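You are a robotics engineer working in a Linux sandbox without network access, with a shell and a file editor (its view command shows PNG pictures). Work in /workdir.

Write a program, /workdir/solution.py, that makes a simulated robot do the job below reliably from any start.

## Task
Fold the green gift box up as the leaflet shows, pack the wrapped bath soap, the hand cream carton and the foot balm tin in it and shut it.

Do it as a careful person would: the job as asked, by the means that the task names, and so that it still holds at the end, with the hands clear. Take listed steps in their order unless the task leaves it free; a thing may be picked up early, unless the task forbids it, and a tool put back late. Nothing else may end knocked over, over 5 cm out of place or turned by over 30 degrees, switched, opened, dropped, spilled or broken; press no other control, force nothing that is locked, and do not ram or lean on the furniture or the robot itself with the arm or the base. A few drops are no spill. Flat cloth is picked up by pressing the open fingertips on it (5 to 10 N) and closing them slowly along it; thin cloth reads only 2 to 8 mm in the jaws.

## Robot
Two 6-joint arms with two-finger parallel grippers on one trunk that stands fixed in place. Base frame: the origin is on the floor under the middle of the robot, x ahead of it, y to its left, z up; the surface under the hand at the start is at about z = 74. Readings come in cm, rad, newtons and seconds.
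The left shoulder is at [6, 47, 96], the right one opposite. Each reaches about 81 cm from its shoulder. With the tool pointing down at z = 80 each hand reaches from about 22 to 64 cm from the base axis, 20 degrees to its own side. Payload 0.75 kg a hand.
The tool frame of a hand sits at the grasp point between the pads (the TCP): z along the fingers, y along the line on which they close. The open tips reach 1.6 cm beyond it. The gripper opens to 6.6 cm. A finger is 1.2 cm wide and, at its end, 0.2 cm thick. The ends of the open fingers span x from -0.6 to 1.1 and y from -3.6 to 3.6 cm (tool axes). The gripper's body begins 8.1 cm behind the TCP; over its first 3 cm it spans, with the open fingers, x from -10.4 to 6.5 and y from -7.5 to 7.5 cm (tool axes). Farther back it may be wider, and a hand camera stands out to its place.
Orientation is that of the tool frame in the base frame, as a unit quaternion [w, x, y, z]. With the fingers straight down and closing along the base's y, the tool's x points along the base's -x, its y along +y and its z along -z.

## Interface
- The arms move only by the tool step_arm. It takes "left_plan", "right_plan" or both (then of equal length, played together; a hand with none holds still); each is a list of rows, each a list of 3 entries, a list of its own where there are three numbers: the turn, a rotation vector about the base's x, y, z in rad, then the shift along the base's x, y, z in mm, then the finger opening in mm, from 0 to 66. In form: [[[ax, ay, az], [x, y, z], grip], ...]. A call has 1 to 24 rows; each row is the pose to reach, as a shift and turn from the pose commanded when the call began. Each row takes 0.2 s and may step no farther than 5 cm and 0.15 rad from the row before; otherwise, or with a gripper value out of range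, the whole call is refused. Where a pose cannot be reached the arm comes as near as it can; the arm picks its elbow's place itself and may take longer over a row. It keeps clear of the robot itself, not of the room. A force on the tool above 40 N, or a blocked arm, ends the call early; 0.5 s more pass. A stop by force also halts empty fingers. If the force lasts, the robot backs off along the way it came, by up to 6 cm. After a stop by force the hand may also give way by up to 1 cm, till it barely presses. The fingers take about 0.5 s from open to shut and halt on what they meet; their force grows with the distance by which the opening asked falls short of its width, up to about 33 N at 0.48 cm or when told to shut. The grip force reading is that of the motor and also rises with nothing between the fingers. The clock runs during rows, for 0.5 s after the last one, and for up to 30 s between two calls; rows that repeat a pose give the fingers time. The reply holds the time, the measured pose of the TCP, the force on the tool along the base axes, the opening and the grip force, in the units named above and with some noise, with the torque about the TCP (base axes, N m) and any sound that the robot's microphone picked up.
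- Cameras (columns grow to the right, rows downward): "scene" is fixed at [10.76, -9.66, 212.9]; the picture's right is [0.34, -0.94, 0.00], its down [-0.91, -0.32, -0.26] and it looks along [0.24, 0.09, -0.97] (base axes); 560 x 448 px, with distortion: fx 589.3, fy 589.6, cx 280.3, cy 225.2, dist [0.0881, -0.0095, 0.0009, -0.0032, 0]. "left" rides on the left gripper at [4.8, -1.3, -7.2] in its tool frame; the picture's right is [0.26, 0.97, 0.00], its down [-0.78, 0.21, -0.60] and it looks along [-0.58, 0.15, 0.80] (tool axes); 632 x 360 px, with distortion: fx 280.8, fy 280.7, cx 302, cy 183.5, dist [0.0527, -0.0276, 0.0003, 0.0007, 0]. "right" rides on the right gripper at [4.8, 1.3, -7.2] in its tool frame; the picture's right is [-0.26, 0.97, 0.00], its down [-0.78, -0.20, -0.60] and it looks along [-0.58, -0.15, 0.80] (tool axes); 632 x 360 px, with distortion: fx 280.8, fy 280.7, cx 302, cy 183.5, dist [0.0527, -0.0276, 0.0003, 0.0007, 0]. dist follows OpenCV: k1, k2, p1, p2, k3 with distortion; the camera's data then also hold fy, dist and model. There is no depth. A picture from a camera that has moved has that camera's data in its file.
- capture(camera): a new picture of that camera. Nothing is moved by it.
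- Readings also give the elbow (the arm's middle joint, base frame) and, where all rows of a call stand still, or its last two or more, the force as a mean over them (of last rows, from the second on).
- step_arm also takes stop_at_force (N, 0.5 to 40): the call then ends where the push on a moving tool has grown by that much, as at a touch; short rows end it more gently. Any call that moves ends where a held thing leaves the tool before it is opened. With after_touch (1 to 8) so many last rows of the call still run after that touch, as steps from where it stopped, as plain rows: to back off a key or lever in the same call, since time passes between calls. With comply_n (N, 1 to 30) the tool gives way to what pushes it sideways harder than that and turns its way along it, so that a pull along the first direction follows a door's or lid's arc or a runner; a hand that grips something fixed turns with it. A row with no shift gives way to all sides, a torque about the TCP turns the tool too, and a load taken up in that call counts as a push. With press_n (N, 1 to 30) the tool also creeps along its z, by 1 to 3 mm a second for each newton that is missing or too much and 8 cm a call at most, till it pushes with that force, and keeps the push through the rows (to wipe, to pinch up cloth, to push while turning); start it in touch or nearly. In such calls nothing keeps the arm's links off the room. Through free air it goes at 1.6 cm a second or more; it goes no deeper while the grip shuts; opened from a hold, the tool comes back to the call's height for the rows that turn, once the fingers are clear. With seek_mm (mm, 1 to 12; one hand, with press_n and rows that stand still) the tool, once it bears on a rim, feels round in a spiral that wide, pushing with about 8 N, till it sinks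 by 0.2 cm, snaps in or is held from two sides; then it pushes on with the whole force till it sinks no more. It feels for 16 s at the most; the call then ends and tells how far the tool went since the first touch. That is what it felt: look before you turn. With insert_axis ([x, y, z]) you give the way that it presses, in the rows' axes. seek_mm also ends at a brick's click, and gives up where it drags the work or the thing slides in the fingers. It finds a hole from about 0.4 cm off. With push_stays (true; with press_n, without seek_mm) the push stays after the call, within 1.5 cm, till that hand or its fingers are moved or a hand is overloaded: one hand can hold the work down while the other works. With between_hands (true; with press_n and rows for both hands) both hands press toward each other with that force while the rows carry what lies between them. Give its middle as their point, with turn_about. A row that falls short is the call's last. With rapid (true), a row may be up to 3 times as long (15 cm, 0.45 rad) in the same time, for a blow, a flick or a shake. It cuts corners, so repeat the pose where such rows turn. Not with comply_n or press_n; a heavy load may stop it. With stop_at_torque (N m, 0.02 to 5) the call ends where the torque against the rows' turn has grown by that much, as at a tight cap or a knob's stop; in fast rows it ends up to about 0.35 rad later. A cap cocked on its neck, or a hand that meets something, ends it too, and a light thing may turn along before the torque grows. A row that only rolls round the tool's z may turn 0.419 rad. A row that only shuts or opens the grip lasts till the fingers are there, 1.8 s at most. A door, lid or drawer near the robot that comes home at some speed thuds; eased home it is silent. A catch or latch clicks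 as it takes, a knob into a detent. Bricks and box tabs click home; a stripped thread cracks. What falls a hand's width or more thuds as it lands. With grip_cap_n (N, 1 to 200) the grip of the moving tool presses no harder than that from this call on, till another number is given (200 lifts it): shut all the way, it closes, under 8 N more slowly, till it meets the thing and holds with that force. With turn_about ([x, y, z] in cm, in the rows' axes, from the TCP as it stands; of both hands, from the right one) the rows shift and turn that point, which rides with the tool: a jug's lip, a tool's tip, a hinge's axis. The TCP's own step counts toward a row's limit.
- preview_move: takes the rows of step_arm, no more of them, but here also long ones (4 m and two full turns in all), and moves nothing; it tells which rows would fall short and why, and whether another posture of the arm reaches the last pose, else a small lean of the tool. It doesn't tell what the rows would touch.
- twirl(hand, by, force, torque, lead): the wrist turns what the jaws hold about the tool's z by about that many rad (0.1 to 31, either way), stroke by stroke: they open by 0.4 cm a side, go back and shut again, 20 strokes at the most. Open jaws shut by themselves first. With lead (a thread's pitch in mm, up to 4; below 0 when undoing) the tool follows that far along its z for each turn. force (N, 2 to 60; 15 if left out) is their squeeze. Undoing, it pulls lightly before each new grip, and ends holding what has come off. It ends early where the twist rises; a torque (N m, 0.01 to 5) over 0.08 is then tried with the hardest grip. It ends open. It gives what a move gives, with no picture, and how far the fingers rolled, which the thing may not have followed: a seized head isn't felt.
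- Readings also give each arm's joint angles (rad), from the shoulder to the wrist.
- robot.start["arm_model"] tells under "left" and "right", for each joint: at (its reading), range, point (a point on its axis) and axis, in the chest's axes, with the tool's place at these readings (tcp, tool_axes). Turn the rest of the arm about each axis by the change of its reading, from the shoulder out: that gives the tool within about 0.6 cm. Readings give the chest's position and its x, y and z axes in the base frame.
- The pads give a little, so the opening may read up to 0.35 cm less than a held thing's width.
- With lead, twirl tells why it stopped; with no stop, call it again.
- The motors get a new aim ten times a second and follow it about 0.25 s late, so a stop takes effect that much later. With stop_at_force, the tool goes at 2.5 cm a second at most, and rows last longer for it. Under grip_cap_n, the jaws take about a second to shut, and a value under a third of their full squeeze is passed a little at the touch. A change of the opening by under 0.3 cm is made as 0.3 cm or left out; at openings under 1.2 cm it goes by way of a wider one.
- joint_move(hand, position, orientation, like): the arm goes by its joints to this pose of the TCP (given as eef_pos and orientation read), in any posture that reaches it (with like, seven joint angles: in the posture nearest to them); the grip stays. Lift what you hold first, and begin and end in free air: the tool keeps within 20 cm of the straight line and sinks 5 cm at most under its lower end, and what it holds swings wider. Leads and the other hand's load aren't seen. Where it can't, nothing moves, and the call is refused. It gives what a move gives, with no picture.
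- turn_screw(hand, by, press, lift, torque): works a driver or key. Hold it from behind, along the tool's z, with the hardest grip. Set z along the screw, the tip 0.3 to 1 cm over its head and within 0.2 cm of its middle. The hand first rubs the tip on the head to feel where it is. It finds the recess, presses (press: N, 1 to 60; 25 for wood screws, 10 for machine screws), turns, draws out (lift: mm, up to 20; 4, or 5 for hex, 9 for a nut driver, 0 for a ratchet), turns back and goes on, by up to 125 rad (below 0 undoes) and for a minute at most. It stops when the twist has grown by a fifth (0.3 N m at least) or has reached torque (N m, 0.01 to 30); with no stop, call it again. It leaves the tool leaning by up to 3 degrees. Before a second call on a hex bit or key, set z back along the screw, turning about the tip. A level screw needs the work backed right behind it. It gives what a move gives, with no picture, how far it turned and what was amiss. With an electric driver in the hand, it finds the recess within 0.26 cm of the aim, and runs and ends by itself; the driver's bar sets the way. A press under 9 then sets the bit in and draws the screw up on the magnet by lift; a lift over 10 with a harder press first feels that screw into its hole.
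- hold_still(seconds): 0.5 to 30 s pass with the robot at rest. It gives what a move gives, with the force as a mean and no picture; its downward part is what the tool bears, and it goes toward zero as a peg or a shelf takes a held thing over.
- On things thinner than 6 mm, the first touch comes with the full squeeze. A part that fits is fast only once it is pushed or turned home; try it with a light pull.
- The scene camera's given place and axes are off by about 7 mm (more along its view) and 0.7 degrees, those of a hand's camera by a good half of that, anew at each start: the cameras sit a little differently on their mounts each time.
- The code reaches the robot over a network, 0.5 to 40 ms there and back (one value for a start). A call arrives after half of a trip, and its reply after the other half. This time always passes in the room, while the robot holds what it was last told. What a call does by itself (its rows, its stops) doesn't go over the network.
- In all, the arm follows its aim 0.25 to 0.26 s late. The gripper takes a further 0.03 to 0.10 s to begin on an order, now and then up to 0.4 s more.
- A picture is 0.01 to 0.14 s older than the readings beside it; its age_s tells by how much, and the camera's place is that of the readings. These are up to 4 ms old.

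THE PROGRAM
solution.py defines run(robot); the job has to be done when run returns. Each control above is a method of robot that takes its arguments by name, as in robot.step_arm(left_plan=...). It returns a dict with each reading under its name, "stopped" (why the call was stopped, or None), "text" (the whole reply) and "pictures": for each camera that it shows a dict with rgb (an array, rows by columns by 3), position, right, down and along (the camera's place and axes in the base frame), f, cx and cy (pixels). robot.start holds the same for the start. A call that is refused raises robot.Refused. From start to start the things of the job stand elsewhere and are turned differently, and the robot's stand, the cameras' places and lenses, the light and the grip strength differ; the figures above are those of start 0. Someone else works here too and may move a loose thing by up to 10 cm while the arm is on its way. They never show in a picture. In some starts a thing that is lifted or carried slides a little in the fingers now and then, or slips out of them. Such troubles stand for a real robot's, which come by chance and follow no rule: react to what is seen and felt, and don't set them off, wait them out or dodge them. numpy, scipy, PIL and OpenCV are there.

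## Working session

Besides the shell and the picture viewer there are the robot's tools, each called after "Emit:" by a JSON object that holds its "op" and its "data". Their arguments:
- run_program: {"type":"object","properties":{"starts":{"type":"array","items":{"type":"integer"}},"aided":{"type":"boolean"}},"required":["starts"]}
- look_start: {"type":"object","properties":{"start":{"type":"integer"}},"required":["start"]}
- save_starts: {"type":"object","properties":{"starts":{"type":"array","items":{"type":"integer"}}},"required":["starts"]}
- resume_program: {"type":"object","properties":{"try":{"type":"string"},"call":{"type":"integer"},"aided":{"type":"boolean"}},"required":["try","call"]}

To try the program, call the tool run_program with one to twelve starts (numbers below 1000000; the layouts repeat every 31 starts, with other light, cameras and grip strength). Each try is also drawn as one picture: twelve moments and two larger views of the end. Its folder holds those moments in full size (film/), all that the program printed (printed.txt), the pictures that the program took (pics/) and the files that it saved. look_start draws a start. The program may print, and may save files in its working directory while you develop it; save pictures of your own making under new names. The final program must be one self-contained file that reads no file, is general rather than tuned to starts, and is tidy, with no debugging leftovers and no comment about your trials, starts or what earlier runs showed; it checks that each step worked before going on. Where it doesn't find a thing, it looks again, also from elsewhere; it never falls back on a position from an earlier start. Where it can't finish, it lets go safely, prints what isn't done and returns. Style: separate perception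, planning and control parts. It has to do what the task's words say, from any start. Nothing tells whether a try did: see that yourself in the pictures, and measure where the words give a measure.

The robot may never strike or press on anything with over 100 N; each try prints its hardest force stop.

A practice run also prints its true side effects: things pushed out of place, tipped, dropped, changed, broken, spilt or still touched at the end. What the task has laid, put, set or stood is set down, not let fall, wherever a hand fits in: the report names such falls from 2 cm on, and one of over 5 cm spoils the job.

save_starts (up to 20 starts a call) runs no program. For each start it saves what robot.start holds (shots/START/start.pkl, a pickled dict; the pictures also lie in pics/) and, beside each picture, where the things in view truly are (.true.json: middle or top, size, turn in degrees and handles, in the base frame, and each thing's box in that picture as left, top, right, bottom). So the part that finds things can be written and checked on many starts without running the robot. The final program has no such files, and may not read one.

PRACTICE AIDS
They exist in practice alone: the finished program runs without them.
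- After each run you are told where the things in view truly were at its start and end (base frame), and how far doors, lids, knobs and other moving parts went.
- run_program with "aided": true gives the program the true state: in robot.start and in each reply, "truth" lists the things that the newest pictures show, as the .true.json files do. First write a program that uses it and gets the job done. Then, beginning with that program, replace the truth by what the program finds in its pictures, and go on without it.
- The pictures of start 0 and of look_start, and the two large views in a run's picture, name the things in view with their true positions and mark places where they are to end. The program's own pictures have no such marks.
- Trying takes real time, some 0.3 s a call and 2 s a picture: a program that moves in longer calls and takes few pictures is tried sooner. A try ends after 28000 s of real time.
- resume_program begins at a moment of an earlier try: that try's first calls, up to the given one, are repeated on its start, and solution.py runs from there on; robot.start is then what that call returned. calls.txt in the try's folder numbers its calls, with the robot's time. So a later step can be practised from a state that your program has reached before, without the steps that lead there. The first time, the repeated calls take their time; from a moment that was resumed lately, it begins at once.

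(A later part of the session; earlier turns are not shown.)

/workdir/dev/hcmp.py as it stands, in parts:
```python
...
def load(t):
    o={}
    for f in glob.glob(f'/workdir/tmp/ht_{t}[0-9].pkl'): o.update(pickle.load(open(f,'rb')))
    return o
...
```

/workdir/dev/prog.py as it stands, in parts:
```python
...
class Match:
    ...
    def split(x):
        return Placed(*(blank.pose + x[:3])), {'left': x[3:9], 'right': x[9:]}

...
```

```bash
cd /workdir; ls runs/148_start408 runs/148_start408/film; ls runs/148_start408/pics | tail -14; python3 -c "
from PIL import Image; print(Image.open('runs/148_start408/film.png').size)"
```

```text
runs/148_start408:
calls.txt
film
film.png
pics
printed.txt
solution.py

runs/148_start408/film:
00_0s.png
01_189s.png
02_498s.png
03_682s.png
04_903s.png
05_1010s.png
06_1067s.png
07_1099s.png
08_1153s.png
09_1221s.png
10_1283s.png
11_1308s.png
719_right.json
719_right.png
720_scene.json
720_scene.png
721_right.json
721_right.png
734_scene.json
734_scene.png
735_right.json
735_right.png
741_scene.json
741_scene.png
742_right.json
742_right.png
(1280, 1000)
```

View /workdir/runs/148_start408/film.png

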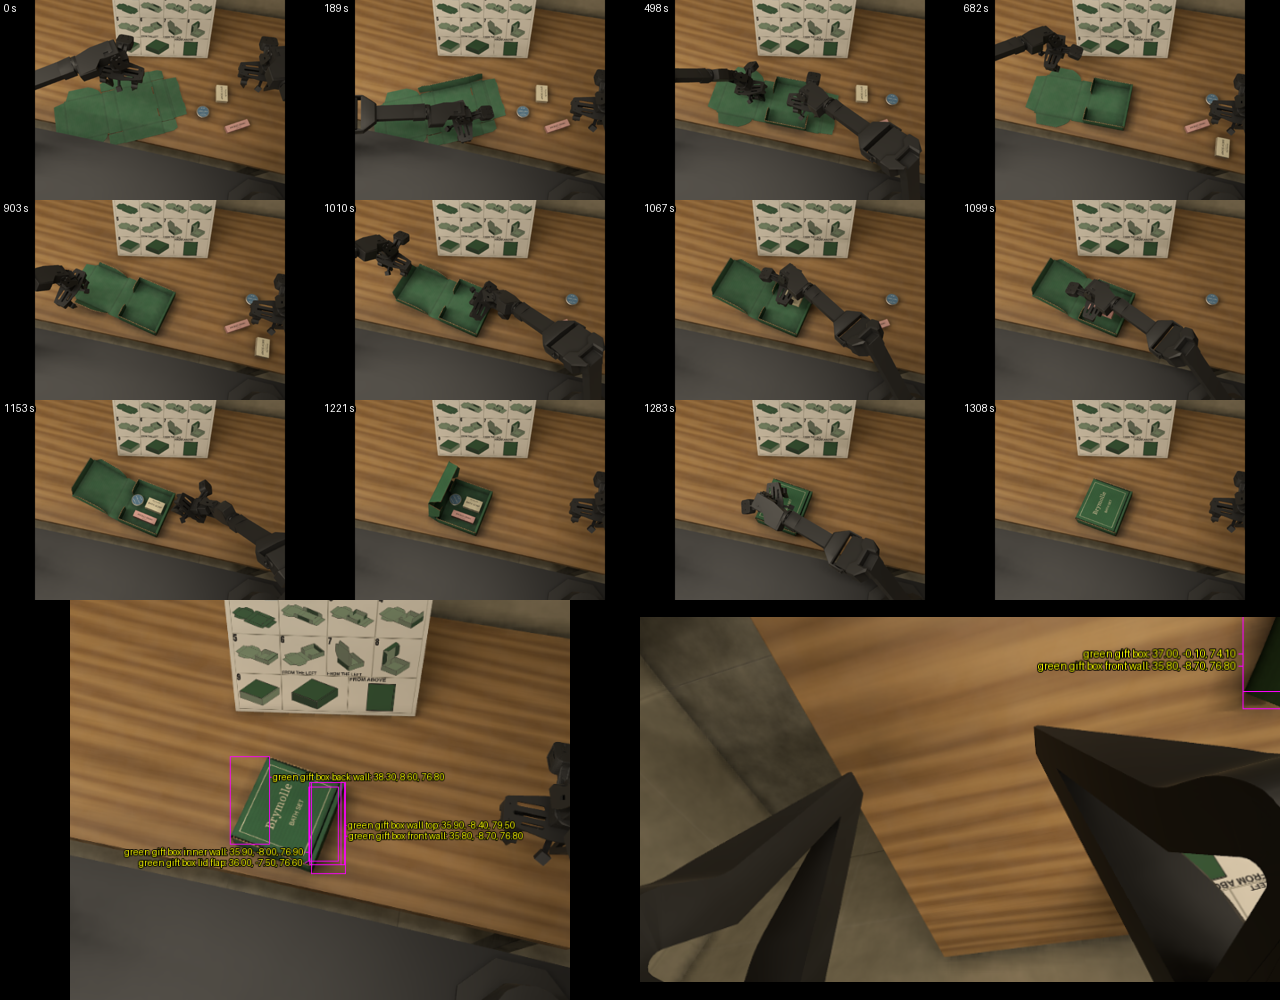

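```bash
cd /workdir; cat > dev/ends.py <<'EOF'
import sys,glob,cv2,numpy as np,json
run=int(sys.argv[1]); tiles=[]
for d in sorted(glob.glob(f'/workdir/runs/{run:03d}_*')):
    F=sorted(glob.glob(d+'/film/*.png')); end=cv2.imread(F[-1]).astype(int)
    g=((end[...,1]-end[...,2]>12)&(end[...,1]-end[...,0]>8)).astype(np.uint8); g=cv2.morphologyEx(cv2.morphologyEx(g,cv2.MORPH_CLOSE,np.ones((7,7))),cv2.MORPH_OPEN,np.ones((25,25)))
    ys,xs=np.nonzero(g); cx,cy=(int(np.median(xs)),int(np.median(ys))) if len(xs) else (280,224)
    def crop(im):
        im=cv2.copyMakeBorder(im,120,120,120,120,cv2.BORDER_CONSTANT); return im[cy+20:cy+220,cx+10:cx+230]
    # the last scene picture in which all three goods' colours lie near the box
    best=None
    for p in sorted(glob.glob(d+'/pics/*_scene.png'),key=lambda p:int(p.split('/')[-1].split('_')[0]))[-9:]:
        c=crop(cv2.imread(p)).astype(int)[55:145,65:155]; s=((c[...,0]-c[...,2]>5)&(c.sum(2)>150)).sum()*min(((c.min(2)>110)).sum(),200)
        if best is None or s>best[0]: best=(s,p)
    t=np.hstack([crop(cv2.imread(best[1])),crop(end.astype(np.uint8))]); t=np.clip(t*(200/np.percentile(t,99)),0,255).astype(np.uint8)
    cv2.putText(t,d.split('start')[1],(4,16),0,0.6,(0,255,255),2); tiles.append(t)
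while len(tiles)%3: tiles.append(tiles[0]*0)
cv2.imwrite('/workdir/tmp/ends.png',np.vstack([np.hstack(tiles[i:i+3]) for i in range(0,len(tiles),3)]))
EOF
python3 dev/ends.py 148
```

```text
(no output)
```

View /workdir/tmp/ends.png

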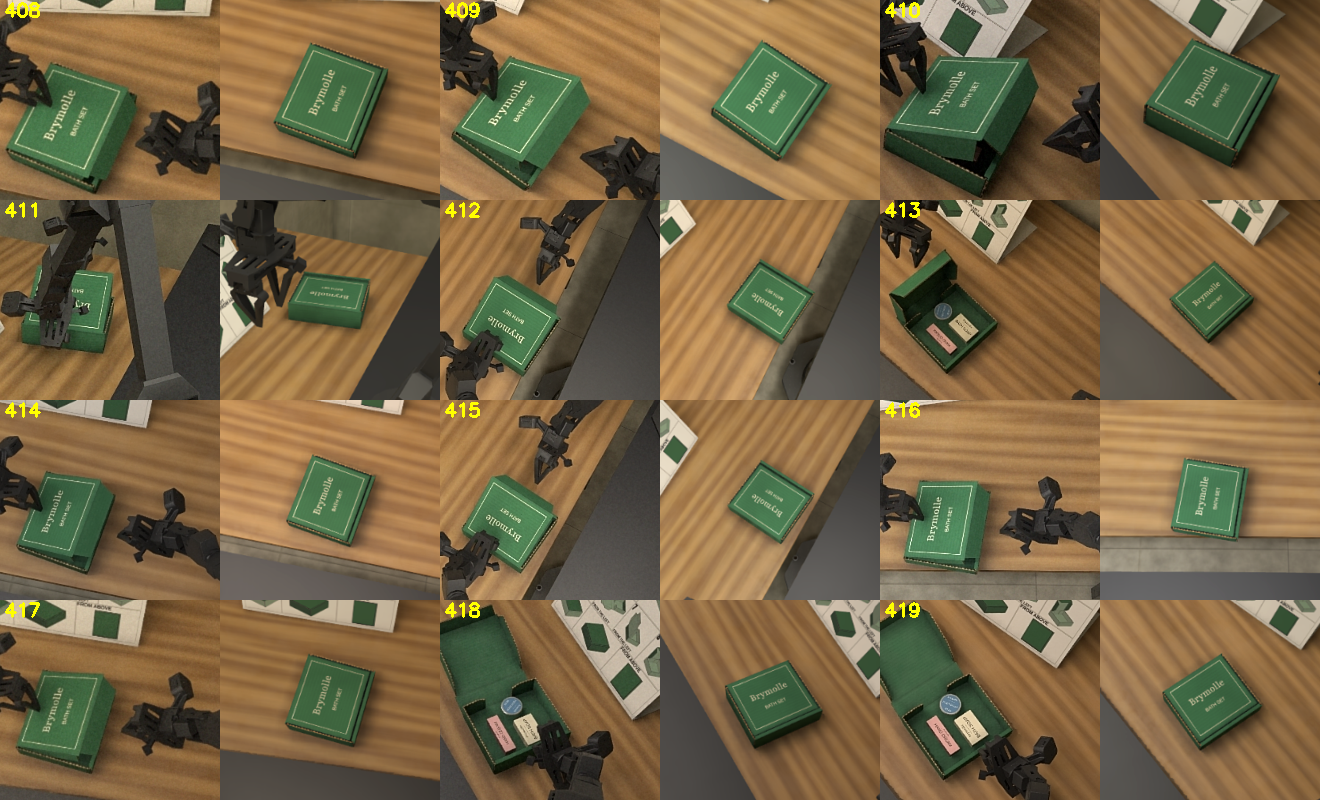

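```bash
cd /workdir; cat > dev/ends.py <<'EOF'
import sys,glob,cv2,numpy as np,json
run=int(sys.argv[1]); tiles=[]
for d in sorted(glob.glob(f'/workdir/runs/{run:03d}_*')):
    F=sorted(glob.glob(d+'/film/*.png')); end=cv2.imread(F[-1]).astype(int)
    g=((end[...,1]-end[...,2]>12)&(end[...,1]-end[...,0]>8)).astype(np.uint8); g=cv2.morphologyEx(cv2.morphologyEx(g,cv2.MORPH_CLOSE,np.ones((7,7))),cv2.MORPH_OPEN,np.ones((25,25)))
    ys,xs=np.nonzero(g); cx,cy=(int(np.median(xs)),int(np.median(ys))) if len(xs) else (280,224)
    def crop(im):
        im=cv2.copyMakeBorder(im,120,120,120,120,cv2.BORDER_CONSTANT); return im[cy+30:cy+210,cx+35:cx+205]
    num=lambda p:int(p.split('/')[-1].split('_')[0])
    P=sorted(glob.glob(d+'/pics/*_right.png'),key=num)
    # the last right-hand picture from high above with blue (the tin) in it
    for p in P[::-1]:
        c=cv2.imread(p).astype(int); blue=((c[...,0]-c[...,2]>18)&(c[...,0]>c[...,1])&(c.sum(2)>130)).sum()
        if json.load(open(p[:-3]+'json'))['position'][2]>97 and blue>250: break
    im=cv2.resize(cv2.imread(p)[:,60:580],(260,180),interpolation=cv2.INTER_AREA)
    t=np.hstack([np.clip(x*(210/np.percentile(x,99.5)),0,255).astype(np.uint8) for x in (im,crop(end.astype(np.uint8)))])
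    cv2.putText(t,d.split('start')[1]+f' #{num(p)}',(4,16),0,0.55,(0,255,255),2); tiles.append(t)
while len(tiles)%3: tiles.append(tiles[0]*0)
cv2.imwrite('/workdir/tmp/ends.png',np.vstack([np.hstack(tiles[i:i+3]) for i in range(0,len(tiles),3)]))
EOF
python3 dev/ends.py 148
```

```text
(no output)
```

View /workdir/tmp/ends.png

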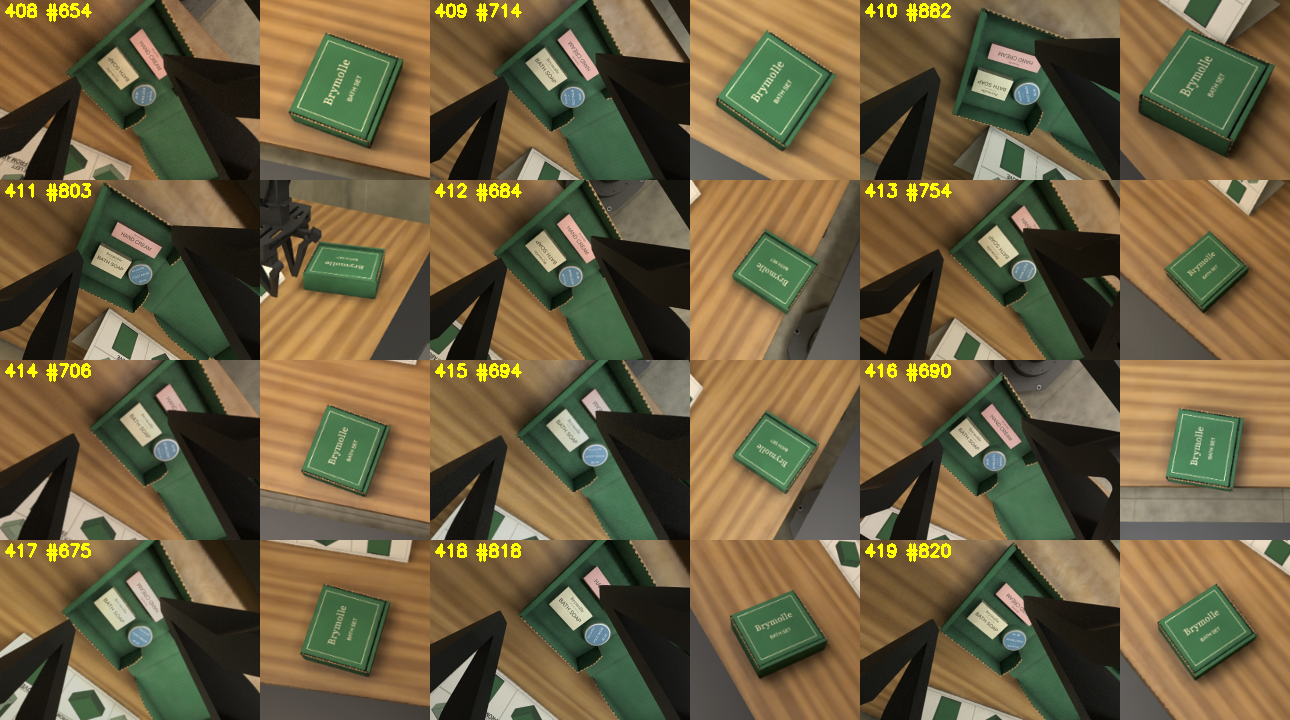

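Emit:
{"op": "run_program", "data": {"starts": [420,421,422,423,424,425,426,427,428,429,430,431]}}

```text
start 420: the program ran to its end; ended at 1274 s after 687 calls; force stops 0; side effects: none; picture: runs/149_start420/film.png
truly, at the start (base frame, cm): green gift box middle [48.1, 4.8, 74.1], turned -13.0 degrees; wrapped bath soap middle [51.7, -24.2, 75.1], turned 167.0 degrees; green gift box inside top [48.2, 5.0, 74.3], turned -13.0 degrees; hand cream carton middle [39.3, -24.6, 75.1], turned 16.0 degrees; foot balm tin middle [56.0, -36.5, 75.1], turned 115.0 degrees; green gift box left side middle [36.2, 7.6, 74.1], turned to 0.0 degrees (shut 90.0, open 0.0); green gift box left front ear middle [33.6, -3.3, 74.1], turned to -0.0 degrees (shut 90.0, open 0.0); green gift box left back ear middle [38.8, 18.6, 74.1], turned to 0.0 degrees (shut 90.0, open 0.0); green gift box front wall middle [45.6, -6.2, 74.1], turned to -0.0 degrees (shut 90.0, open 0.0); green gift box wall top middle [44.9, -9.1, 74.1], turned to -0.0 degrees (shut 90.0, open 0.0); green gift box inner wall middle [44.2, -12.0, 74.1], turned to -0.0 degrees (shut 90.0, open 0.0); green gift box back wall middle [50.7, 15.8, 74.1], turned to -0.0 degrees (shut 90.0, open 0.0); green gift box right side middle [60.1, 2.0, 74.1], turned to 0.0 degrees (shut 90.0, open 0.0); green gift box left lid wing middle [42.3, 29.3, 74.1], turned to 0.0 degrees (shut 90.0, open 0.0); green gift box right front ear middle [57.5, -8.9, 74.1], turned to -0.0 degrees (shut 90.0, open 0.0); green gift box lid middle [53.2, 26.4, 74.1], turned to 0.0 degrees (shut 90.0, open 0.0)
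truly, at the end (base frame, cm): green gift box middle [35.7, 0.1, 74.1], turned -5.0 degrees; wrapped bath soap middle [37.9, -2.9, 75.4], turned 85.0 degrees; foot balm tin middle [37.8, 5.4, 75.4], turned -63.0 degrees; green gift box wall top middle [35.0, -8.2, 79.5], turned to 83.3 degrees (shut 90.0, open 0.0); green gift box front wall middle [34.9, -8.5, 76.8], turned to 89.5 degrees (shut 90.0, open 0.0); green gift box back wall middle [36.4, 8.9, 76.8], turned to 87.6 degrees (shut 90.0, open 0.0); green gift box inner wall middle [35.0, -7.8, 76.9], turned to 95.9 degrees (shut 90.0, open 0.0); green gift box right front ear middle [41.7, -8.7, 76.8], turned to 89.6 degrees (shut 90.0, open 0.0); green gift box lid flap middle [35.0, -7.4, 77.1], turned to 86.8 degrees (shut 90.0, open 0.0); green gift box right back ear middle [43.1, 7.9, 76.8], turned to 89.5 degrees (shut 90.0, open 0.0)
truly, parts that move: green gift box left side turns from 90 (shut) to 0 (open) degrees: 0 at the start, 0 to 144.3 on the way, 89.6 at the end; green gift box left front ear turns from 90 (shut) to 0 (open) degrees: -0 at the start, -22 to 162 on the way, 89.6 at the end; green gift box left back ear turns from 90 (shut) to 0 (open) degrees: 0 at the start, -21.9 to 159.1 on the way, 89.5 at the end; green gift box front wall turns from 90 (shut) to 0 (open) degrees: -0 at the start, -0.1 to 90.6 on the way, 89.5 at the end; green gift box wall top turns from 90 (shut) to 0 (open) degrees: -0 at the start, -0.1 to 84 on the way, 83.3 at the end; green gift box inner wall turns from 90 (shut) to 0 (open) degrees: -0 at the start, -0.1 to 115.7 on the way, 95.9 at the end; green gift box back wall turns from 90 (shut) to 0 (open) degrees: -0 at the start, -0.6 to 90.5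 on the way, 87.6 at the end; green gift box right side turns from 90 (shut) to 0 (open) degrees: 0 at the start, 0 to 149.3 on the way, 89.6 at the end
The box is folded, packed and shut.

start 421: the program ran to its end; ended at 1409 s after 773 calls; force stops 1, the hardest at 44 N; side effects: none; picture: runs/149_start421/film.png
truly, at the start (base frame, cm): green gift box middle [45.6, 15.0, 74.1], turned 7.0 degrees; wrapped bath soap middle [45.8, -11.0, 75.1], turned -78.0 degrees; green gift box inside top [45.5, 15.2, 74.3], turned 7.0 degrees; hand cream carton middle [46.5, -26.1, 75.1], turned 90.0 degrees; foot balm tin middle [39.5, -23.7, 75.1], turned 104.0 degrees; green gift box left side middle [33.3, 13.6, 74.1], turned to 0.0 degrees (shut 90.0, open 0.0); green gift box left front ear middle [34.7, 2.4, 74.1], turned to -0.0 degrees (shut 90.0, open 0.0); green gift box left back ear middle [32.0, 24.8, 74.1], turned to 0.0 degrees (shut 90.0, open 0.0); green gift box inner wall middle [47.6, -2.1, 74.1], turned to -0.0 degrees (shut 90.0, open 0.0); green gift box wall top middle [47.2, 0.8, 74.1], turned to -0.0 degrees (shut 90.0, open 0.0); green gift box back wall middle [44.3, 26.3, 74.1], turned to -0.0 degrees (shut 90.0, open 0.0); green gift box front wall middle [46.9, 3.7, 74.1], turned to -0.0 degrees (shut 90.0, open 0.0); green gift box left lid wing middle [31.8, 36.0, 74.1], turned to 0.0 degrees (shut 90.0, open 0.0); green gift box lid middle [43.0, 37.0, 74.1], turned to 0.0 degrees (shut 90.0, open 0.0); green gift box right side middle [57.8, 16.4, 74.1], turned to 0.0 degrees (shut 90.0, open 0.0); green gift box right back ear middle [56.5, 27.6, 74.1], turned to 0.0 degrees (shut 90.0, open 0.0)
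truly, at the end (base frame, cm): green gift box middle [35.1, 1.6, 74.1], turned -5.0 degrees; wrapped bath soap middle [37.3, -0.6, 75.4], turned 85.0 degrees; foot balm tin middle [37.1, 6.7, 75.4], turned 85.0 degrees; green gift box wall top middle [34.4, -6.7, 79.5], turned to 81.2 degrees (shut 90.0, open 0.0); green gift box front wall middle [34.3, -7.0, 76.8], turned to 89.5 degrees (shut 90.0, open 0.0); green gift box right back ear middle [42.5, 9.4, 76.8], turned to 89.5 degrees (shut 90.0, open 0.0); green gift box right front ear middle [41.1, -7.2, 76.8], turned to 89.6 degrees (shut 90.0, open 0.0); green gift box inner wall middle [34.4, -6.3, 76.9], turned to 97.9 degrees (shut 90.0, open 0.0); green gift box lid flap middle [34.4, -5.9, 77.3], turned to 87.5 degrees (shut 90.0, open 0.0); leaflet middle [71.9, 33.7, 87.3], turned -92.0 degrees
truly, parts that move: green gift box left side turns from 90 (shut) to 0 (open) degrees: 0 at the start, 0 to 150.4 on the way, 89.6 at the end; green gift box left front ear turns from 90 (shut) to 0 (open) degrees: -0 at the start, -16.6 to 161.3 on the way, 89.6 at the end; green gift box left back ear turns from 90 (shut) to 0 (open) degrees: 0 at the start, -40.6 to 162.2 on the way, 89.5 at the end; green gift box inner wall turns from 90 (shut) to 0 (open) degrees: -0 at the start, -0.1 to 107.8 on the way, 97.9 at the end; green gift box wall top turns from 90 (shut) to 0 (open) degrees: -0 at the start, -0.1 to 97.6 on the way, 81.2 at the end; green gift box back wall turns from 90 (shut) to 0 (open) degrees: -0 at the start, -0.5 to 90.5 on the way, 87.6 at the end; green gift box front wall turns from 90 (shut) to 0 (open) degrees: -0 at the start, -0.1 to 90.9 on the way, 89.5 at the end; green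 gift box left lid wing turns from 90 (shut) to 0 (open) degrees: 0 at the start, 0 to 160.9 on the way, 90.1 at the end
Trying again: a move was stopped: stopped in row 5 (left hand): the force on the tool passed its limit at 44 N (the readings are from after the stop); the commanded pose is now the measured one.
The box is folded, packed and shut.

start 422: the program ran to its end; ended at 1184 s after 650 calls; force stops 0; side effects: none; picture: runs/149_start422/film.png
truly, at the start (base frame, cm): green gift box middle [48.1, 10.4, 74.1], turned -2.0 degrees; wrapped bath soap middle [58.4, -23.0, 75.1], turned 72.0 degrees; green gift box inside top [48.1, 10.6, 74.3], turned -2.0 degrees; hand cream carton middle [45.9, -22.4, 75.1], turned 118.0 degrees; foot balm tin middle [69.4, -21.6, 75.1], turned 115.0 degrees; green gift box left side middle [35.8, 10.9, 74.1], turned to 0.0 degrees (shut 90.0, open 0.0); green gift box left front ear middle [35.4, -0.3, 74.1], turned to -0.0 degrees (shut 90.0, open 0.0); green gift box left back ear middle [36.3, 22.2, 74.1], turned to 0.0 degrees (shut 90.0, open 0.0); green gift box front wall middle [47.6, -0.9, 74.1], turned to -0.0 degrees (shut 90.0, open 0.0); green gift box back wall middle [48.6, 21.7, 74.1], turned to -0.0 degrees (shut 90.0, open 0.0); green gift box wall top middle [47.5, -3.9, 74.1], turned to -0.0 degrees (shut 90.0, open 0.0); green gift box inner wall middle [47.4, -6.8, 74.1], turned to -0.0 degrees (shut 90.0, open 0.0); green gift box left lid wing middle [37.8, 33.3, 74.1], turned to 0.0 degrees (shut 90.0, open 0.0); green gift box right side middle [60.4, 9.9, 74.1], turned to 0.0 degrees (shut 90.0, open 0.0); green gift box lid middle [49.0, 32.5, 74.1],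 turned to 0.0 degrees (shut 90.0, open 0.0); green gift box right front ear middle [59.9, -1.3, 74.1], turned to -0.0 degrees (shut 90.0, open 0.0)
truly, at the end (base frame, cm): green gift box middle [37.6, 0.5, 74.1], turned -8.0 degrees; wrapped bath soap middle [39.8, -2.0, 75.4], turned 83.0 degrees; foot balm tin middle [39.7, 5.0, 75.4], turned -166.0 degrees; green gift box wall top middle [36.3, -7.8, 79.5], turned to 82.2 degrees (shut 90.0, open 0.0); green gift box back wall middle [38.8, 9.2, 76.8], turned to 87.5 degrees (shut 90.0, open 0.0); green gift box front wall middle [36.3, -8.1, 76.8], turned to 89.5 degrees (shut 90.0, open 0.0); green gift box right front ear middle [43.0, -8.7, 76.8], turned to 89.6 degrees (shut 90.0, open 0.0); green gift box inner wall middle [36.4, -7.4, 76.9], turned to 96.9 degrees (shut 90.0, open 0.0); green gift box lid flap middle [36.5, -6.9, 77.5], turned to 88.1 degrees (shut 90.0, open 0.0); green gift box right back ear middle [45.4, 7.8, 76.8], turned to 89.5 degrees (shut 90.0, open 0.0)
truly, parts that move: green gift box left side turns from 90 (shut) to 0 (open) degrees: 0 at the start, 0 to 143 on the way, 89.6 at the end; green gift box left front ear turns from 90 (shut) to 0 (open) degrees: -0 at the start, -18.4 to 161.8 on the way, 89.6 at the end; green gift box left back ear turns from 90 (shut) to 0 (open) degrees: 0 at the start, -18.4 to 159.4 on the way, 89.5 at the end; green gift box front wall turns from 90 (shut) to 0 (open) degrees: -0 at the start, -0.1 to 91.3 on the way, 89.5 at the end; green gift box back wall turns from 90 (shut) to 0 (open) degrees: -0 at the start, -1.1 to 90.5 on the way, 87.5 at the end; green gift box wall top turns from 90 (shut) to 0 (open) degrees: -0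 at the start, -0.1 to 82.8 on the way, 82.2 at the end; green gift box inner wall turns from 90 (shut) to 0 (open) degrees: -0 at the start, -0.1 to 119.4 on the way, 96.9 at the end; green gift box left lid wing turns from 90 (shut) to 0 (open) degrees: 0 at the start, 0 to 160.2 on the way, 89.7 at the end
The box is folded, packed and shut.

start 423: the program ran to its end; ended at 1345 s after 733 calls; force stops 0; side effects: none; picture: runs/149_start423/film.png
truly, at the start (base frame, cm): green gift box middle [46.3, 14.1, 74.1], turned -8.0 degrees; wrapped bath soap middle [63.6, -14.8, 75.1], turned -74.0 degrees; green gift box inside top [46.4, 14.2, 74.3], turned -8.0 degrees; hand cream carton middle [49.0, -29.8, 75.1], turned -16.0 degrees; foot balm tin middle [28.9, -11.9, 75.1], turned 117.0 degrees; green gift box left side middle [34.1, 15.8, 74.1], turned to 0.0 degrees (shut 90.0, open 0.0); green gift box left front ear middle [32.6, 4.6, 74.1], turned to -0.0 degrees (shut 90.0, open 0.0); green gift box front wall middle [44.8, 2.8, 74.1], turned to -0.0 degrees (shut 90.0, open 0.0); green gift box left back ear middle [35.7, 26.9, 74.1], turned to 0.0 degrees (shut 90.0, open 0.0); green gift box wall top middle [44.4, -0.1, 74.1], turned to -0.0 degrees (shut 90.0, open 0.0); green gift box inner wall middle [44.0, -3.0, 74.1], turned to -0.0 degrees (shut 90.0, open 0.0); green gift box back wall middle [47.9, 25.3, 74.1], turned to -0.0 degrees (shut 90.0, open 0.0); green gift box right side middle [58.5, 12.4, 74.1], turned to 0.0 degrees (shut 90.0, open 0.0); green gift box right front ear middle [57.0, 1.2, 74.1], turned to -0.0 degrees (shut 90.0, open 0.0); green gift box left lid wing middle [38.3, 37.9,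 74.1], turned to 0.0 degrees (shut 90.0, open 0.0); green gift box lid middle [49.4, 36.0, 74.1], turned to 0.0 degrees (shut 90.0, open 0.0)
truly, at the end (base frame, cm): green gift box middle [35.5, 2.2, 74.1], turned -9.0 degrees; wrapped bath soap middle [37.6, -0.8, 75.4], turned -99.0 degrees; foot balm tin middle [38.1, 6.7, 75.4], turned -154.0 degrees; green gift box back wall middle [36.9, 10.9, 76.8], turned to 87.7 degrees (shut 90.0, open 0.0); green gift box wall top middle [34.1, -6.0, 79.5], turned to 84.1 degrees (shut 90.0, open 0.0); green gift box right back ear middle [43.4, 9.4, 76.8], turned to 89.5 degrees (shut 90.0, open 0.0); green gift box front wall middle [34.1, -6.4, 76.8], turned to 89.5 degrees (shut 90.0, open 0.0); green gift box right front ear middle [40.8, -7.1, 76.8], turned to 89.6 degrees (shut 90.0, open 0.0); green gift box inner wall middle [34.2, -5.7, 76.9], turned to 95.1 degrees (shut 90.0, open 0.0); green gift box lid flap middle [34.2, -5.2, 76.7], turned to 85.8 degrees (shut 90.0, open 0.0)
truly, parts that move: green gift box left side turns from 90 (shut) to 0 (open) degrees: 0 at the start, 0 to 147.5 on the way, 89.7 at the end; green gift box left front ear turns from 90 (shut) to 0 (open) degrees: -0 at the start, -36 to 162.7 on the way, 89.6 at the end; green gift box front wall turns from 90 (shut) to 0 (open) degrees: -0 at the start, -0.4 to 90.6 on the way, 89.5 at the end; green gift box left back ear turns from 90 (shut) to 0 (open) degrees: 0 at the start, -35.9 to 159.5 on the way, 89.5 at the end; green gift box wall top turns from 90 (shut) to 0 (open) degrees: -0 at the start, -0.9 to 85.5 on the way, 84.1 at the end; green gift box inner wall turns from 90 (shut) to 0 (open) degrees: -0 at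 the start, -0.1 to 125.7 on the way, 95.1 at the end; green gift box back wall turns from 90 (shut) to 0 (open) degrees: -0 at the start, -1 to 90.5 on the way, 87.7 at the end; green gift box right side turns from 90 (shut) to 0 (open) degrees: 0 at the start, 0 to 147 on the way, 89.7 at the end
The box is folded, packed and shut.

start 424: the program ran to its end; ended at 1357 s after 753 calls; force stops 2, the hardest at 44 N; side effects: none; picture: runs/149_start424/film.png
truly, at the start (base frame, cm): green gift box middle [34.2, 19.2, 74.1], turned -37.0 degrees; wrapped bath soap middle [45.6, -12.5, 75.1], turned 84.0 degrees; green gift box inside top [34.3, 19.3, 74.3], turned -37.0 degrees; hand cream carton middle [30.6, -18.2, 75.1], turned -25.0 degrees; foot balm tin middle [22.7, -7.4, 75.1], turned -27.0 degrees; green gift box right front ear middle [37.3, 2.8, 74.1], turned to -0.0 degrees (shut 90.0, open 0.0); green gift box inner wall middle [23.9, 5.4, 74.1], turned to -0.0 degrees (shut 90.0, open 0.0); green gift box wall top middle [25.6, 7.7, 74.1], turned to -0.0 degrees (shut 90.0, open 0.0); green gift box front wall middle [27.4, 10.1, 74.1], turned to -0.0 degrees (shut 90.0, open 0.0); green gift box back wall middle [40.9, 28.3, 74.1], turned to -0.0 degrees (shut 90.0, open 0.0); green gift box right side middle [44.1, 11.9, 74.1], turned to 0.0 degrees (shut 90.0, open 0.0); green gift box left side middle [24.3, 26.5, 74.1], turned to 0.0 degrees (shut 90.0, open 0.0); green gift box left back ear middle [31.0, 35.6, 74.1], turned to 0.0 degrees (shut 90.0, open 0.0); green gift box right back ear middle [50.8, 20.9, 74.1], turned to 0.0 degrees (shut 90.0, open 0.0); green gift box left front ear middle [17.6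, 17.5, 74.1], turned to -0.0 degrees (shut 90.0, open 0.0); green gift box lid middle [47.4, 37.0, 74.1], turned to 0.0 degrees (shut 90.0, open 0.0)
truly, at the end (base frame, cm): green gift box middle [35.5, 0.7, 74.1], turned -6.0 degrees; wrapped bath soap middle [37.8, -2.5, 75.4], turned 84.0 degrees; foot balm tin middle [37.5, 5.7, 75.4], turned 5.0 degrees; green gift box wall top middle [34.6, -7.6, 79.5], turned to 85.2 degrees (shut 90.0, open 0.0); green gift box back wall middle [36.4, 9.4, 76.8], turned to 87.7 degrees (shut 90.0, open 0.0); green gift box front wall middle [34.6, -7.9, 76.8], turned to 89.5 degrees (shut 90.0, open 0.0); green gift box inner wall middle [34.7, -7.2, 76.9], turned to 94.0 degrees (shut 90.0, open 0.0); green gift box right front ear middle [41.3, -8.3, 76.8], turned to 89.6 degrees (shut 90.0, open 0.0); green gift box lid flap middle [34.7, -6.8, 76.8], turned to 85.9 degrees (shut 90.0, open 0.0); green gift box right back ear middle [43.0, 8.3, 76.8], turned to 89.5 degrees (shut 90.0, open 0.0)
truly, parts that move: green gift box right front ear turns from 90 (shut) to 0 (open) degrees: -0 at the start, -19.6 to 160.7 on the way, 89.6 at the end; green gift box inner wall turns from 90 (shut) to 0 (open) degrees: -0 at the start, -0.1 to 115.3 on the way, 94 at the end; green gift box wall top turns from 90 (shut) to 0 (open) degrees: -0 at the start, -0.1 to 97.3 on the way, 85.2 at the end; green gift box front wall turns from 90 (shut) to 0 (open) degrees: -0 at the start, -0.1 to 90.6 on the way, 89.5 at the end; green gift box back wall turns from 90 (shut) to 0 (open) degrees: -0 at the start, -1.1 to 90.5 on the way, 87.7 at the end; green gift box right side turns from 90 (shut) to 0 (open) degrees: 0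 at the start, 0 to 143.5 on the way, 89.6 at the end; green gift box left side turns from 90 (shut) to 0 (open) degrees: 0 at the start, 0 to 146.7 on the way, 89.6 at the end; green gift box left back ear turns from 90 (shut) to 0 (open) degrees: 0 at the start, -27.4 to 158.6 on the way, 89.5 at the end
Trying again: a move was stopped: stopped in row 11 (left hand): the force on the tool passed its limit at 40 N (the readings are from after the stop); the commanded pose is now the measured one.
Trying again: a move was stopped: stopped in row 5 (left hand): the force on the tool passed its limit at 44 N (the readings are from after the stop); the commanded pose is now the measured one.
The box is folded, packed and shut.

start 425: the program ran to its end; ended at 1269 s after 712 calls; force stops 0; side effects: none; picture: runs/149_start425/film.png
truly, at the start (base frame, cm): green gift box middle [35.9, 11.6, 74.1], turned -7.0 degrees; wrapped bath soap middle [56.9, -2.6, 75.1], turned 55.0 degrees; green gift box inside top [35.9, 11.8, 74.3], turned -7.0 degrees; hand cream carton middle [31.1, -14.1, 75.1], turned -154.0 degrees; foot balm tin middle [44.8, -19.7, 75.1], turned -39.0 degrees; green gift box inner wall middle [33.9, -5.5, 74.1], turned to -0.0 degrees (shut 90.0, open 0.0); green gift box wall top middle [34.2, -2.6, 74.1], turned to -0.0 degrees (shut 90.0, open 0.0); green gift box right front ear middle [46.8, -1.0, 74.1], turned to -0.0 degrees (shut 90.0, open 0.0); green gift box front wall middle [34.6, 0.4, 74.1], turned to -0.0 degrees (shut 90.0, open 0.0); green gift box left side middle [23.7, 13.1, 74.1], turned to 0.0 degrees (shut 90.0, open 0.0); green gift box left front ear middle [22.4, 1.9, 74.1], turned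 to -0.0 degrees (shut 90.0, open 0.0); green gift box back wall middle [37.2, 22.9, 74.1], turned to -0.0 degrees (shut 90.0, open 0.0); green gift box left back ear middle [25.0, 24.2, 74.1], turned to 0.0 degrees (shut 90.0, open 0.0); green gift box right side middle [48.1, 10.2, 74.1], turned to 0.0 degrees (shut 90.0, open 0.0); green gift box right back ear middle [49.4, 21.3, 74.1], turned to 0.0 degrees (shut 90.0, open 0.0); green gift box lid middle [38.5, 33.6, 74.1], turned to 0.0 degrees (shut 90.0, open 0.0)
truly, at the end (base frame, cm): green gift box middle [36.5, -0.3, 74.1], turned -5.0 degrees; wrapped bath soap middle [38.9, -2.8, 75.4], turned 86.0 degrees; foot balm tin middle [38.8, 4.9, 75.4], turned -100.0 degrees; green gift box wall top middle [35.7, -8.6, 79.5], turned to 82.9 degrees (shut 90.0, open 0.0); green gift box front wall middle [35.7, -8.9, 76.8], turned to 89.5 degrees (shut 90.0, open 0.0); green gift box inner wall middle [35.8, -8.2, 76.9], turned to 96.2 degrees (shut 90.0, open 0.0); green gift box right front ear middle [42.4, -9.2, 76.8], turned to 89.6 degrees (shut 90.0, open 0.0); green gift box lid flap middle [35.8, -7.8, 77.0], turned to 86.5 degrees (shut 90.0, open 0.0); green gift box back wall middle [37.3, 8.5, 76.8], turned to 87.7 degrees (shut 90.0, open 0.0); green gift box right back ear middle [44.0, 7.4, 76.8], turned to 89.5 degrees (shut 90.0, open 0.0)
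truly, parts that move: green gift box inner wall turns from 90 (shut) to 0 (open) degrees: -0 at the start, -0 to 119 on the way, 96.2 at the end; green gift box wall top turns from 90 (shut) to 0 (open) degrees: -0 at the start, -0.1 to 83.6 on the way, 82.9 at the end; green gift box right front ear turns from 90 (shut) to 0 (open) degrees: -0 at the start, -24 to 159.4 on the way, 89.6 at the end; green gift box front wall turns from 90 (shut) to 0 (open) degrees: -0 at the start, -0.1 to 90.8 on the way, 89.5 at the end; green gift box left side turns from 90 (shut) to 0 (open) degrees: 0 at the start, 0 to 144.1 on the way, 89.6 at the end; green gift box left front ear turns from 90 (shut) to 0 (open) degrees: -0 at the start, -21.4 to 159.3 on the way, 89.6 at the end; green gift box back wall turns from 90 (shut) to 0 (open) degrees: -0 at the start, -0.9 to 90.5 on the way, 87.7 at the end; green gift box left back ear turns from 90 (shut) to 0 (open) degrees: 0 at the start, -21.4 to 157.6 on the way, 89.5 at the end
The box is folded, packed and shut.

start 426: the program ran to its end; ended at 1454 s after 795 calls; force stops 0; side effects: none; picture: runs/149_start426/film.png
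truly, at the start (base frame, cm): green gift box middle [43.6, 14.6, 74.1], turned 22.0 degrees; wrapped bath soap middle [51.4, -10.8, 75.1], turned -85.0 degrees; green gift box inside top [43.6, 14.8, 74.3], turned 22.0 degrees; hand cream carton middle [35.1, -20.7, 75.1], turned 45.0 degrees; foot balm tin middle [37.2, -10.4, 75.1], turned -15.0 degrees; green gift box left side middle [32.2, 10.0, 74.1], turned to 0.0 degrees (shut 90.0, open 0.0); green gift box left front ear middle [36.5, -0.4, 74.1], turned to -0.0 degrees (shut 90.0, open 0.0); green gift box left back ear middle [28.0, 20.4, 74.1], turned to 0.0 degrees (shut 90.0, open 0.0); green gift box back wall middle [39.4, 25.1, 74.1], turned to -0.0 degrees (shut 90.0, open 0.0); green gift box inner wall middle [50.1, -1.4, 74.1], turned to -0.0 degrees (shut 90.0, open 0.0); green gift box front wall middle [47.9, 4.1, 74.1], turned to -0.0 degrees (shut 90.0, open 0.0); green gift box wall top middle [49.0, 1.3, 74.1], turned to -0.0 degrees (shut 90.0, open 0.0); green gift box left lid wing middle [24.8, 31.2, 74.1], turned to 0.0 degrees (shut 90.0, open 0.0); green gift box lid middle [35.3, 35.1, 74.1], turned to 0.0 degrees (shut 90.0, open 0.0); green gift box right side middle [55.1, 19.2, 74.1], turned to 0.0 degrees (shut 90.0, open 0.0); green gift box right back ear middle [50.8, 29.7, 74.1], turned to 0.0 degrees (shut 90.0, open 0.0)
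truly, at the end (base frame, cm): green gift box middle [38.3, 1.0, 74.1], turned -7.0 degrees; green gift box wall top middle [37.3, -7.3, 79.5], turned to 80.6 degrees (shut 90.0, open 0.0); green gift box back wall middle [39.3, 9.7, 76.8], turned to 87.7 degrees (shut 90.0, open 0.0); green gift box front wall middle [37.2, -7.6, 76.8], turned to 89.5 degrees (shut 90.0, open 0.0); green gift box inner wall middle [37.3, -6.9, 77.0], turned to 98.6 degrees (shut 90.0, open 0.0); green gift box lid flap middle [37.4, -6.5, 76.9], turned to 86.2 degrees (shut 90.0, open 0.0)
truly, parts that move: green gift box left side turns from 90 (shut) to 0 (open) degrees: 0 at the start, 0 to 146.3 on the way, 89.7 at the end; green gift box left front ear turns from 90 (shut) to 0 (open) degrees: -0 at the start, -26.9 to 160.5 on the way, 89.6 at the end; green gift box left back ear turns from 90 (shut) to 0 (open) degrees: 0 at the start, -26.9 to 158.4 on the way, 89.5 at the end; green gift box back wall turns from 90 (shut) to 0 (open) degrees: -0 at the start, -0.8 to 90.5 on the way, 87.7 at the end; green gift box inner wall turns from 90 (shut) to 0 (open) degrees: -0 at the start, -0.1 to 109.3 on the way, 98.6 at the end; green gift box front wall turns from 90 (shut) to 0 (open) degrees: -0 at the start, -0.1 to 90.5 on the way, 89.5 at the end; green gift box wall top turns from 90 (shut) to 0 (open) degrees: -0 at the start, -0.1 to 97.4 on the way, 80.6 at the end; green gift box left lid wing turns from 90 (shut) to 0 (open) degrees: 0 at the start, 0 to 160.9 on the way, 89.2 at the end
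Trying again: the inner wall did not come down.
Trying again: the flap does not hang where it can be tucked in.
The box is folded, packed and shut.

start 427: the program ran to its end; ended at 1518 s after 824 calls; force stops 2, the hardest at 40 N; side effects: none; picture: runs/149_start427/film.png
truly, at the start (base frame, cm): green gift box middle [28.2, 14.6, 74.1], turned 21.0 degrees; wrapped bath soap middle [23.6, -19.4, 75.1], turned 116.0 degrees; green gift box inside top [28.1, 14.7, 74.3], turned 21.0 degrees; hand cream carton middle [46.5, -8.8, 75.1], turned -148.0 degrees; foot balm tin middle [39.4, -22.5, 75.1], turned 111.0 degrees; green gift box front wall middle [32.3, 4.0, 74.1], turned to -0.0 degrees (shut 90.0, open 0.0); green gift box wall top middle [33.4, 1.2, 74.1], turned to -0.0 degrees (shut 90.0, open 0.0); green gift box right front ear middle [43.7, 8.6, 74.1], turned to -0.0 degrees (shut 90.0, open 0.0); green gift box right side middle [39.7, 19.1, 74.1], turned to 0.0 degrees (shut 90.0, open 0.0); green gift box inner wall middle [34.4, -1.5, 74.1], turned to -0.0 degrees (shut 90.0, open 0.0); green gift box left front ear middle [20.8, -0.4, 74.1], turned to -0.0 degrees (shut 90.0, open 0.0); green gift box left side middle [16.7, 10.1, 74.1], turned to 0.0 degrees (shut 90.0, open 0.0); green gift box back wall middle [24.1, 25.1, 74.1], turned to -0.0 degrees (shut 90.0, open 0.0); green gift box right back ear middle [35.6, 29.5, 74.1], turned to 0.0 degrees (shut 90.0, open 0.0); leaflet middle [62.1, 31.0, 87.3], turned -79.0 degrees; green gift box lid middle [20.2, 35.2, 74.1], turned to -0.0 degrees (shut 90.0, open 0.0)
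truly, at the end (base frame, cm): green gift box middle [38.6, -0.9, 74.1], turned 2.0 degrees; wrapped bath soap middle [41.5, -3.0, 75.4], turned -92.0 degrees; foot balm tin middle [39.9, 4.2, 75.4], turned 77.0 degrees; leaflet middle [62.1, 31.0, 87.3], turned -79.0 degrees; green gift box wall top middle [38.9, -9.2, 79.5], turned to 87.2 degrees (shut 90.0, open 0.0); green gift box front wall middle [38.9, -9.6, 76.8], turned to 89.5 degrees (shut 90.0, open 0.0); green gift box inner wall middle [38.8, -8.8, 76.9], turned to 92.1 degrees (shut 90.0, open 0.0); green gift box lid flap middle [38.8, -8.4, 76.9], turned to 86.4 degrees (shut 90.0, open 0.0); green gift box right front ear middle [45.6, -9.0, 76.8], turned to 89.6 degrees (shut 90.0, open 0.0); green gift box right back ear middle [45.1, 7.7, 76.8], turned to 89.5 degrees (shut 90.0, open 0.0)
truly, parts that move: green gift box front wall turns from 90 (shut) to 0 (open) degrees: -0 at the start, -0.1 to 90.5 on the way, 89.5 at the end; green gift box wall top turns from 90 (shut) to 0 (open) degrees: -0 at the start, -0.1 to 87.2 on the way, 87.2 at the end; green gift box right front ear turns from 90 (shut) to 0 (open) degrees: -0 at the start, -35.7 to 161.5 on the way, 89.6 at the end; green gift box right side turns from 90 (shut) to 0 (open) degrees: 0 at the start, 0 to 149.2 on the way, 89.6 at the end; green gift box inner wall turns from 90 (shut) to 0 (open) degrees: -0 at the start, -0.1 to 110.3 on the way, 92.1 at the end; green gift box left front ear turns from 90 (shut) to 0 (open) degrees: -0 at the start, -22.2 to 160.7 on the way, 89.6 at the end; green gift box left side turns from 90 (shut) to 0 (open) degrees: 0 at the start, 0 to 144.5 on the way, 89.6 at the end; green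 gift box back wall turns from 90 (shut) to 0 (open) degrees: -0 at the start, -1.1 to 90.6 on the way, 87.7 at the end
Trying again: a move was stopped: stopped in row 10 (left hand): the force on the tool passed its limit at 40 N (the readings are from after the stop); the commanded pose is now the measured one.
Trying again: a move was stopped: stopped in row 8 (left hand): the force on the tool passed its limit at 40 N (the readings are from after the stop); the commanded pose is now the measured one.
The box is folded, packed and shut.

start 428: the program ran to its end; ended at 1369 s after 751 calls; force stops 1, the hardest at 40 N; side effects: none; picture: runs/149_start428/film.png
truly, at the start (base frame, cm): green gift box middle [34.4, 21.1, 74.1], turned 48.0 degrees; wrapped bath soap middle [43.8, -4.2, 75.1], turned -27.0 degrees; green gift box inside top [34.2, 21.3, 74.3], turned 48.0 degrees; hand cream carton middle [55.9, -20.6, 75.1], turned 92.0 degrees; foot balm tin middle [53.4, 2.3, 75.1], turned -116.0 degrees; green gift box front wall middle [42.8, 13.5, 74.1], turned to -0.0 degrees (shut 90.0, open 0.0); green gift box wall top middle [45.0, 11.5, 74.1], turned to -0.0 degrees (shut 90.0, open 0.0); green gift box right side middle [42.6, 30.3, 74.1], turned to 0.0 degrees (shut 90.0, open 0.0); green gift box left side middle [26.1, 12.0, 74.1], turned to 0.0 degrees (shut 90.0, open 0.0); green gift box inner wall middle [47.2, 9.6, 74.1], turned to -0.0 degrees (shut 90.0, open 0.0); green gift box right front ear middle [51.0, 22.7, 74.1], turned to -0.0 degrees (shut 90.0, open 0.0); green gift box back wall middle [26.0, 28.7, 74.1], turned to -0.0 degrees (shut 90.0, open 0.0); green gift box left front ear middle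 [34.5, 4.5, 74.1], turned to -0.0 degrees (shut 90.0, open 0.0); green gift box right back ear middle [34.3, 37.8, 74.1], turned to 0.0 degrees (shut 90.0, open 0.0); green gift box left back ear middle [17.8, 19.6, 74.1], turned to 0.0 degrees (shut 90.0, open 0.0); green gift box lid middle [18.0, 36.0, 74.1], turned to 0.0 degrees (shut 90.0, open 0.0)
truly, at the end (base frame, cm): green gift box middle [38.9, -2.8, 74.1], turned 1.0 degrees; wrapped bath soap middle [41.4, -5.4, 75.4], turned 91.0 degrees; foot balm tin middle [40.7, 2.3, 75.4], turned -68.0 degrees; green gift box wall top middle [39.0, -11.1, 79.5], turned to 85.1 degrees (shut 90.0, open 0.0); leaflet middle [66.1, 36.0, 87.3], turned -53.0 degrees; green gift box front wall middle [39.0, -11.4, 76.8], turned to 89.5 degrees (shut 90.0, open 0.0); green gift box inner wall middle [39.0, -10.7, 76.9], turned to 94.1 degrees (shut 90.0, open 0.0); green gift box lid flap middle [39.0, -10.3, 76.8], turned to 85.9 degrees (shut 90.0, open 0.0); green gift box right front ear middle [45.7, -11.0, 76.8], turned to 89.6 degrees (shut 90.0, open 0.0)
truly, parts that move: green gift box front wall turns from 90 (shut) to 0 (open) degrees: -0 at the start, -0.1 to 90.6 on the way, 89.5 at the end; green gift box wall top turns from 90 (shut) to 0 (open) degrees: -0 at the start, -0.1 to 85.8 on the way, 85.1 at the end; green gift box right side turns from 90 (shut) to 0 (open) degrees: 0 at the start, 0 to 140.2 on the way, 89.6 at the end; green gift box left side turns from 90 (shut) to 0 (open) degrees: 0 at the start, 0 to 144 on the way, 89.6 at the end; green gift box inner wall turns from 90 (shut) to 0 (open) degrees: -0 at the start, -0.1 to 119.7 on the way, 94.1 at the end; green gift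 box right front ear turns from 90 (shut) to 0 (open) degrees: -0 at the start, -11.4 to 158.2 on the way, 89.6 at the end; green gift box back wall turns from 90 (shut) to 0 (open) degrees: -0 at the start, -1.7 to 90.6 on the way, 87.7 at the end; green gift box left front ear turns from 90 (shut) to 0 (open) degrees: -0 at the start, -21 to 161.7 on the way, 89.6 at the end
Trying again: a move was stopped: stopped in row 15 (left hand): the force on the tool passed its limit at 40 N (the readings are from after the stop); the commanded pose is now the measured one.
The box is folded, packed and shut.

start 429: the program ran to its end; ended at 1270 s after 708 calls; force stops 0; side effects: none; picture: runs/149_start429/film.png
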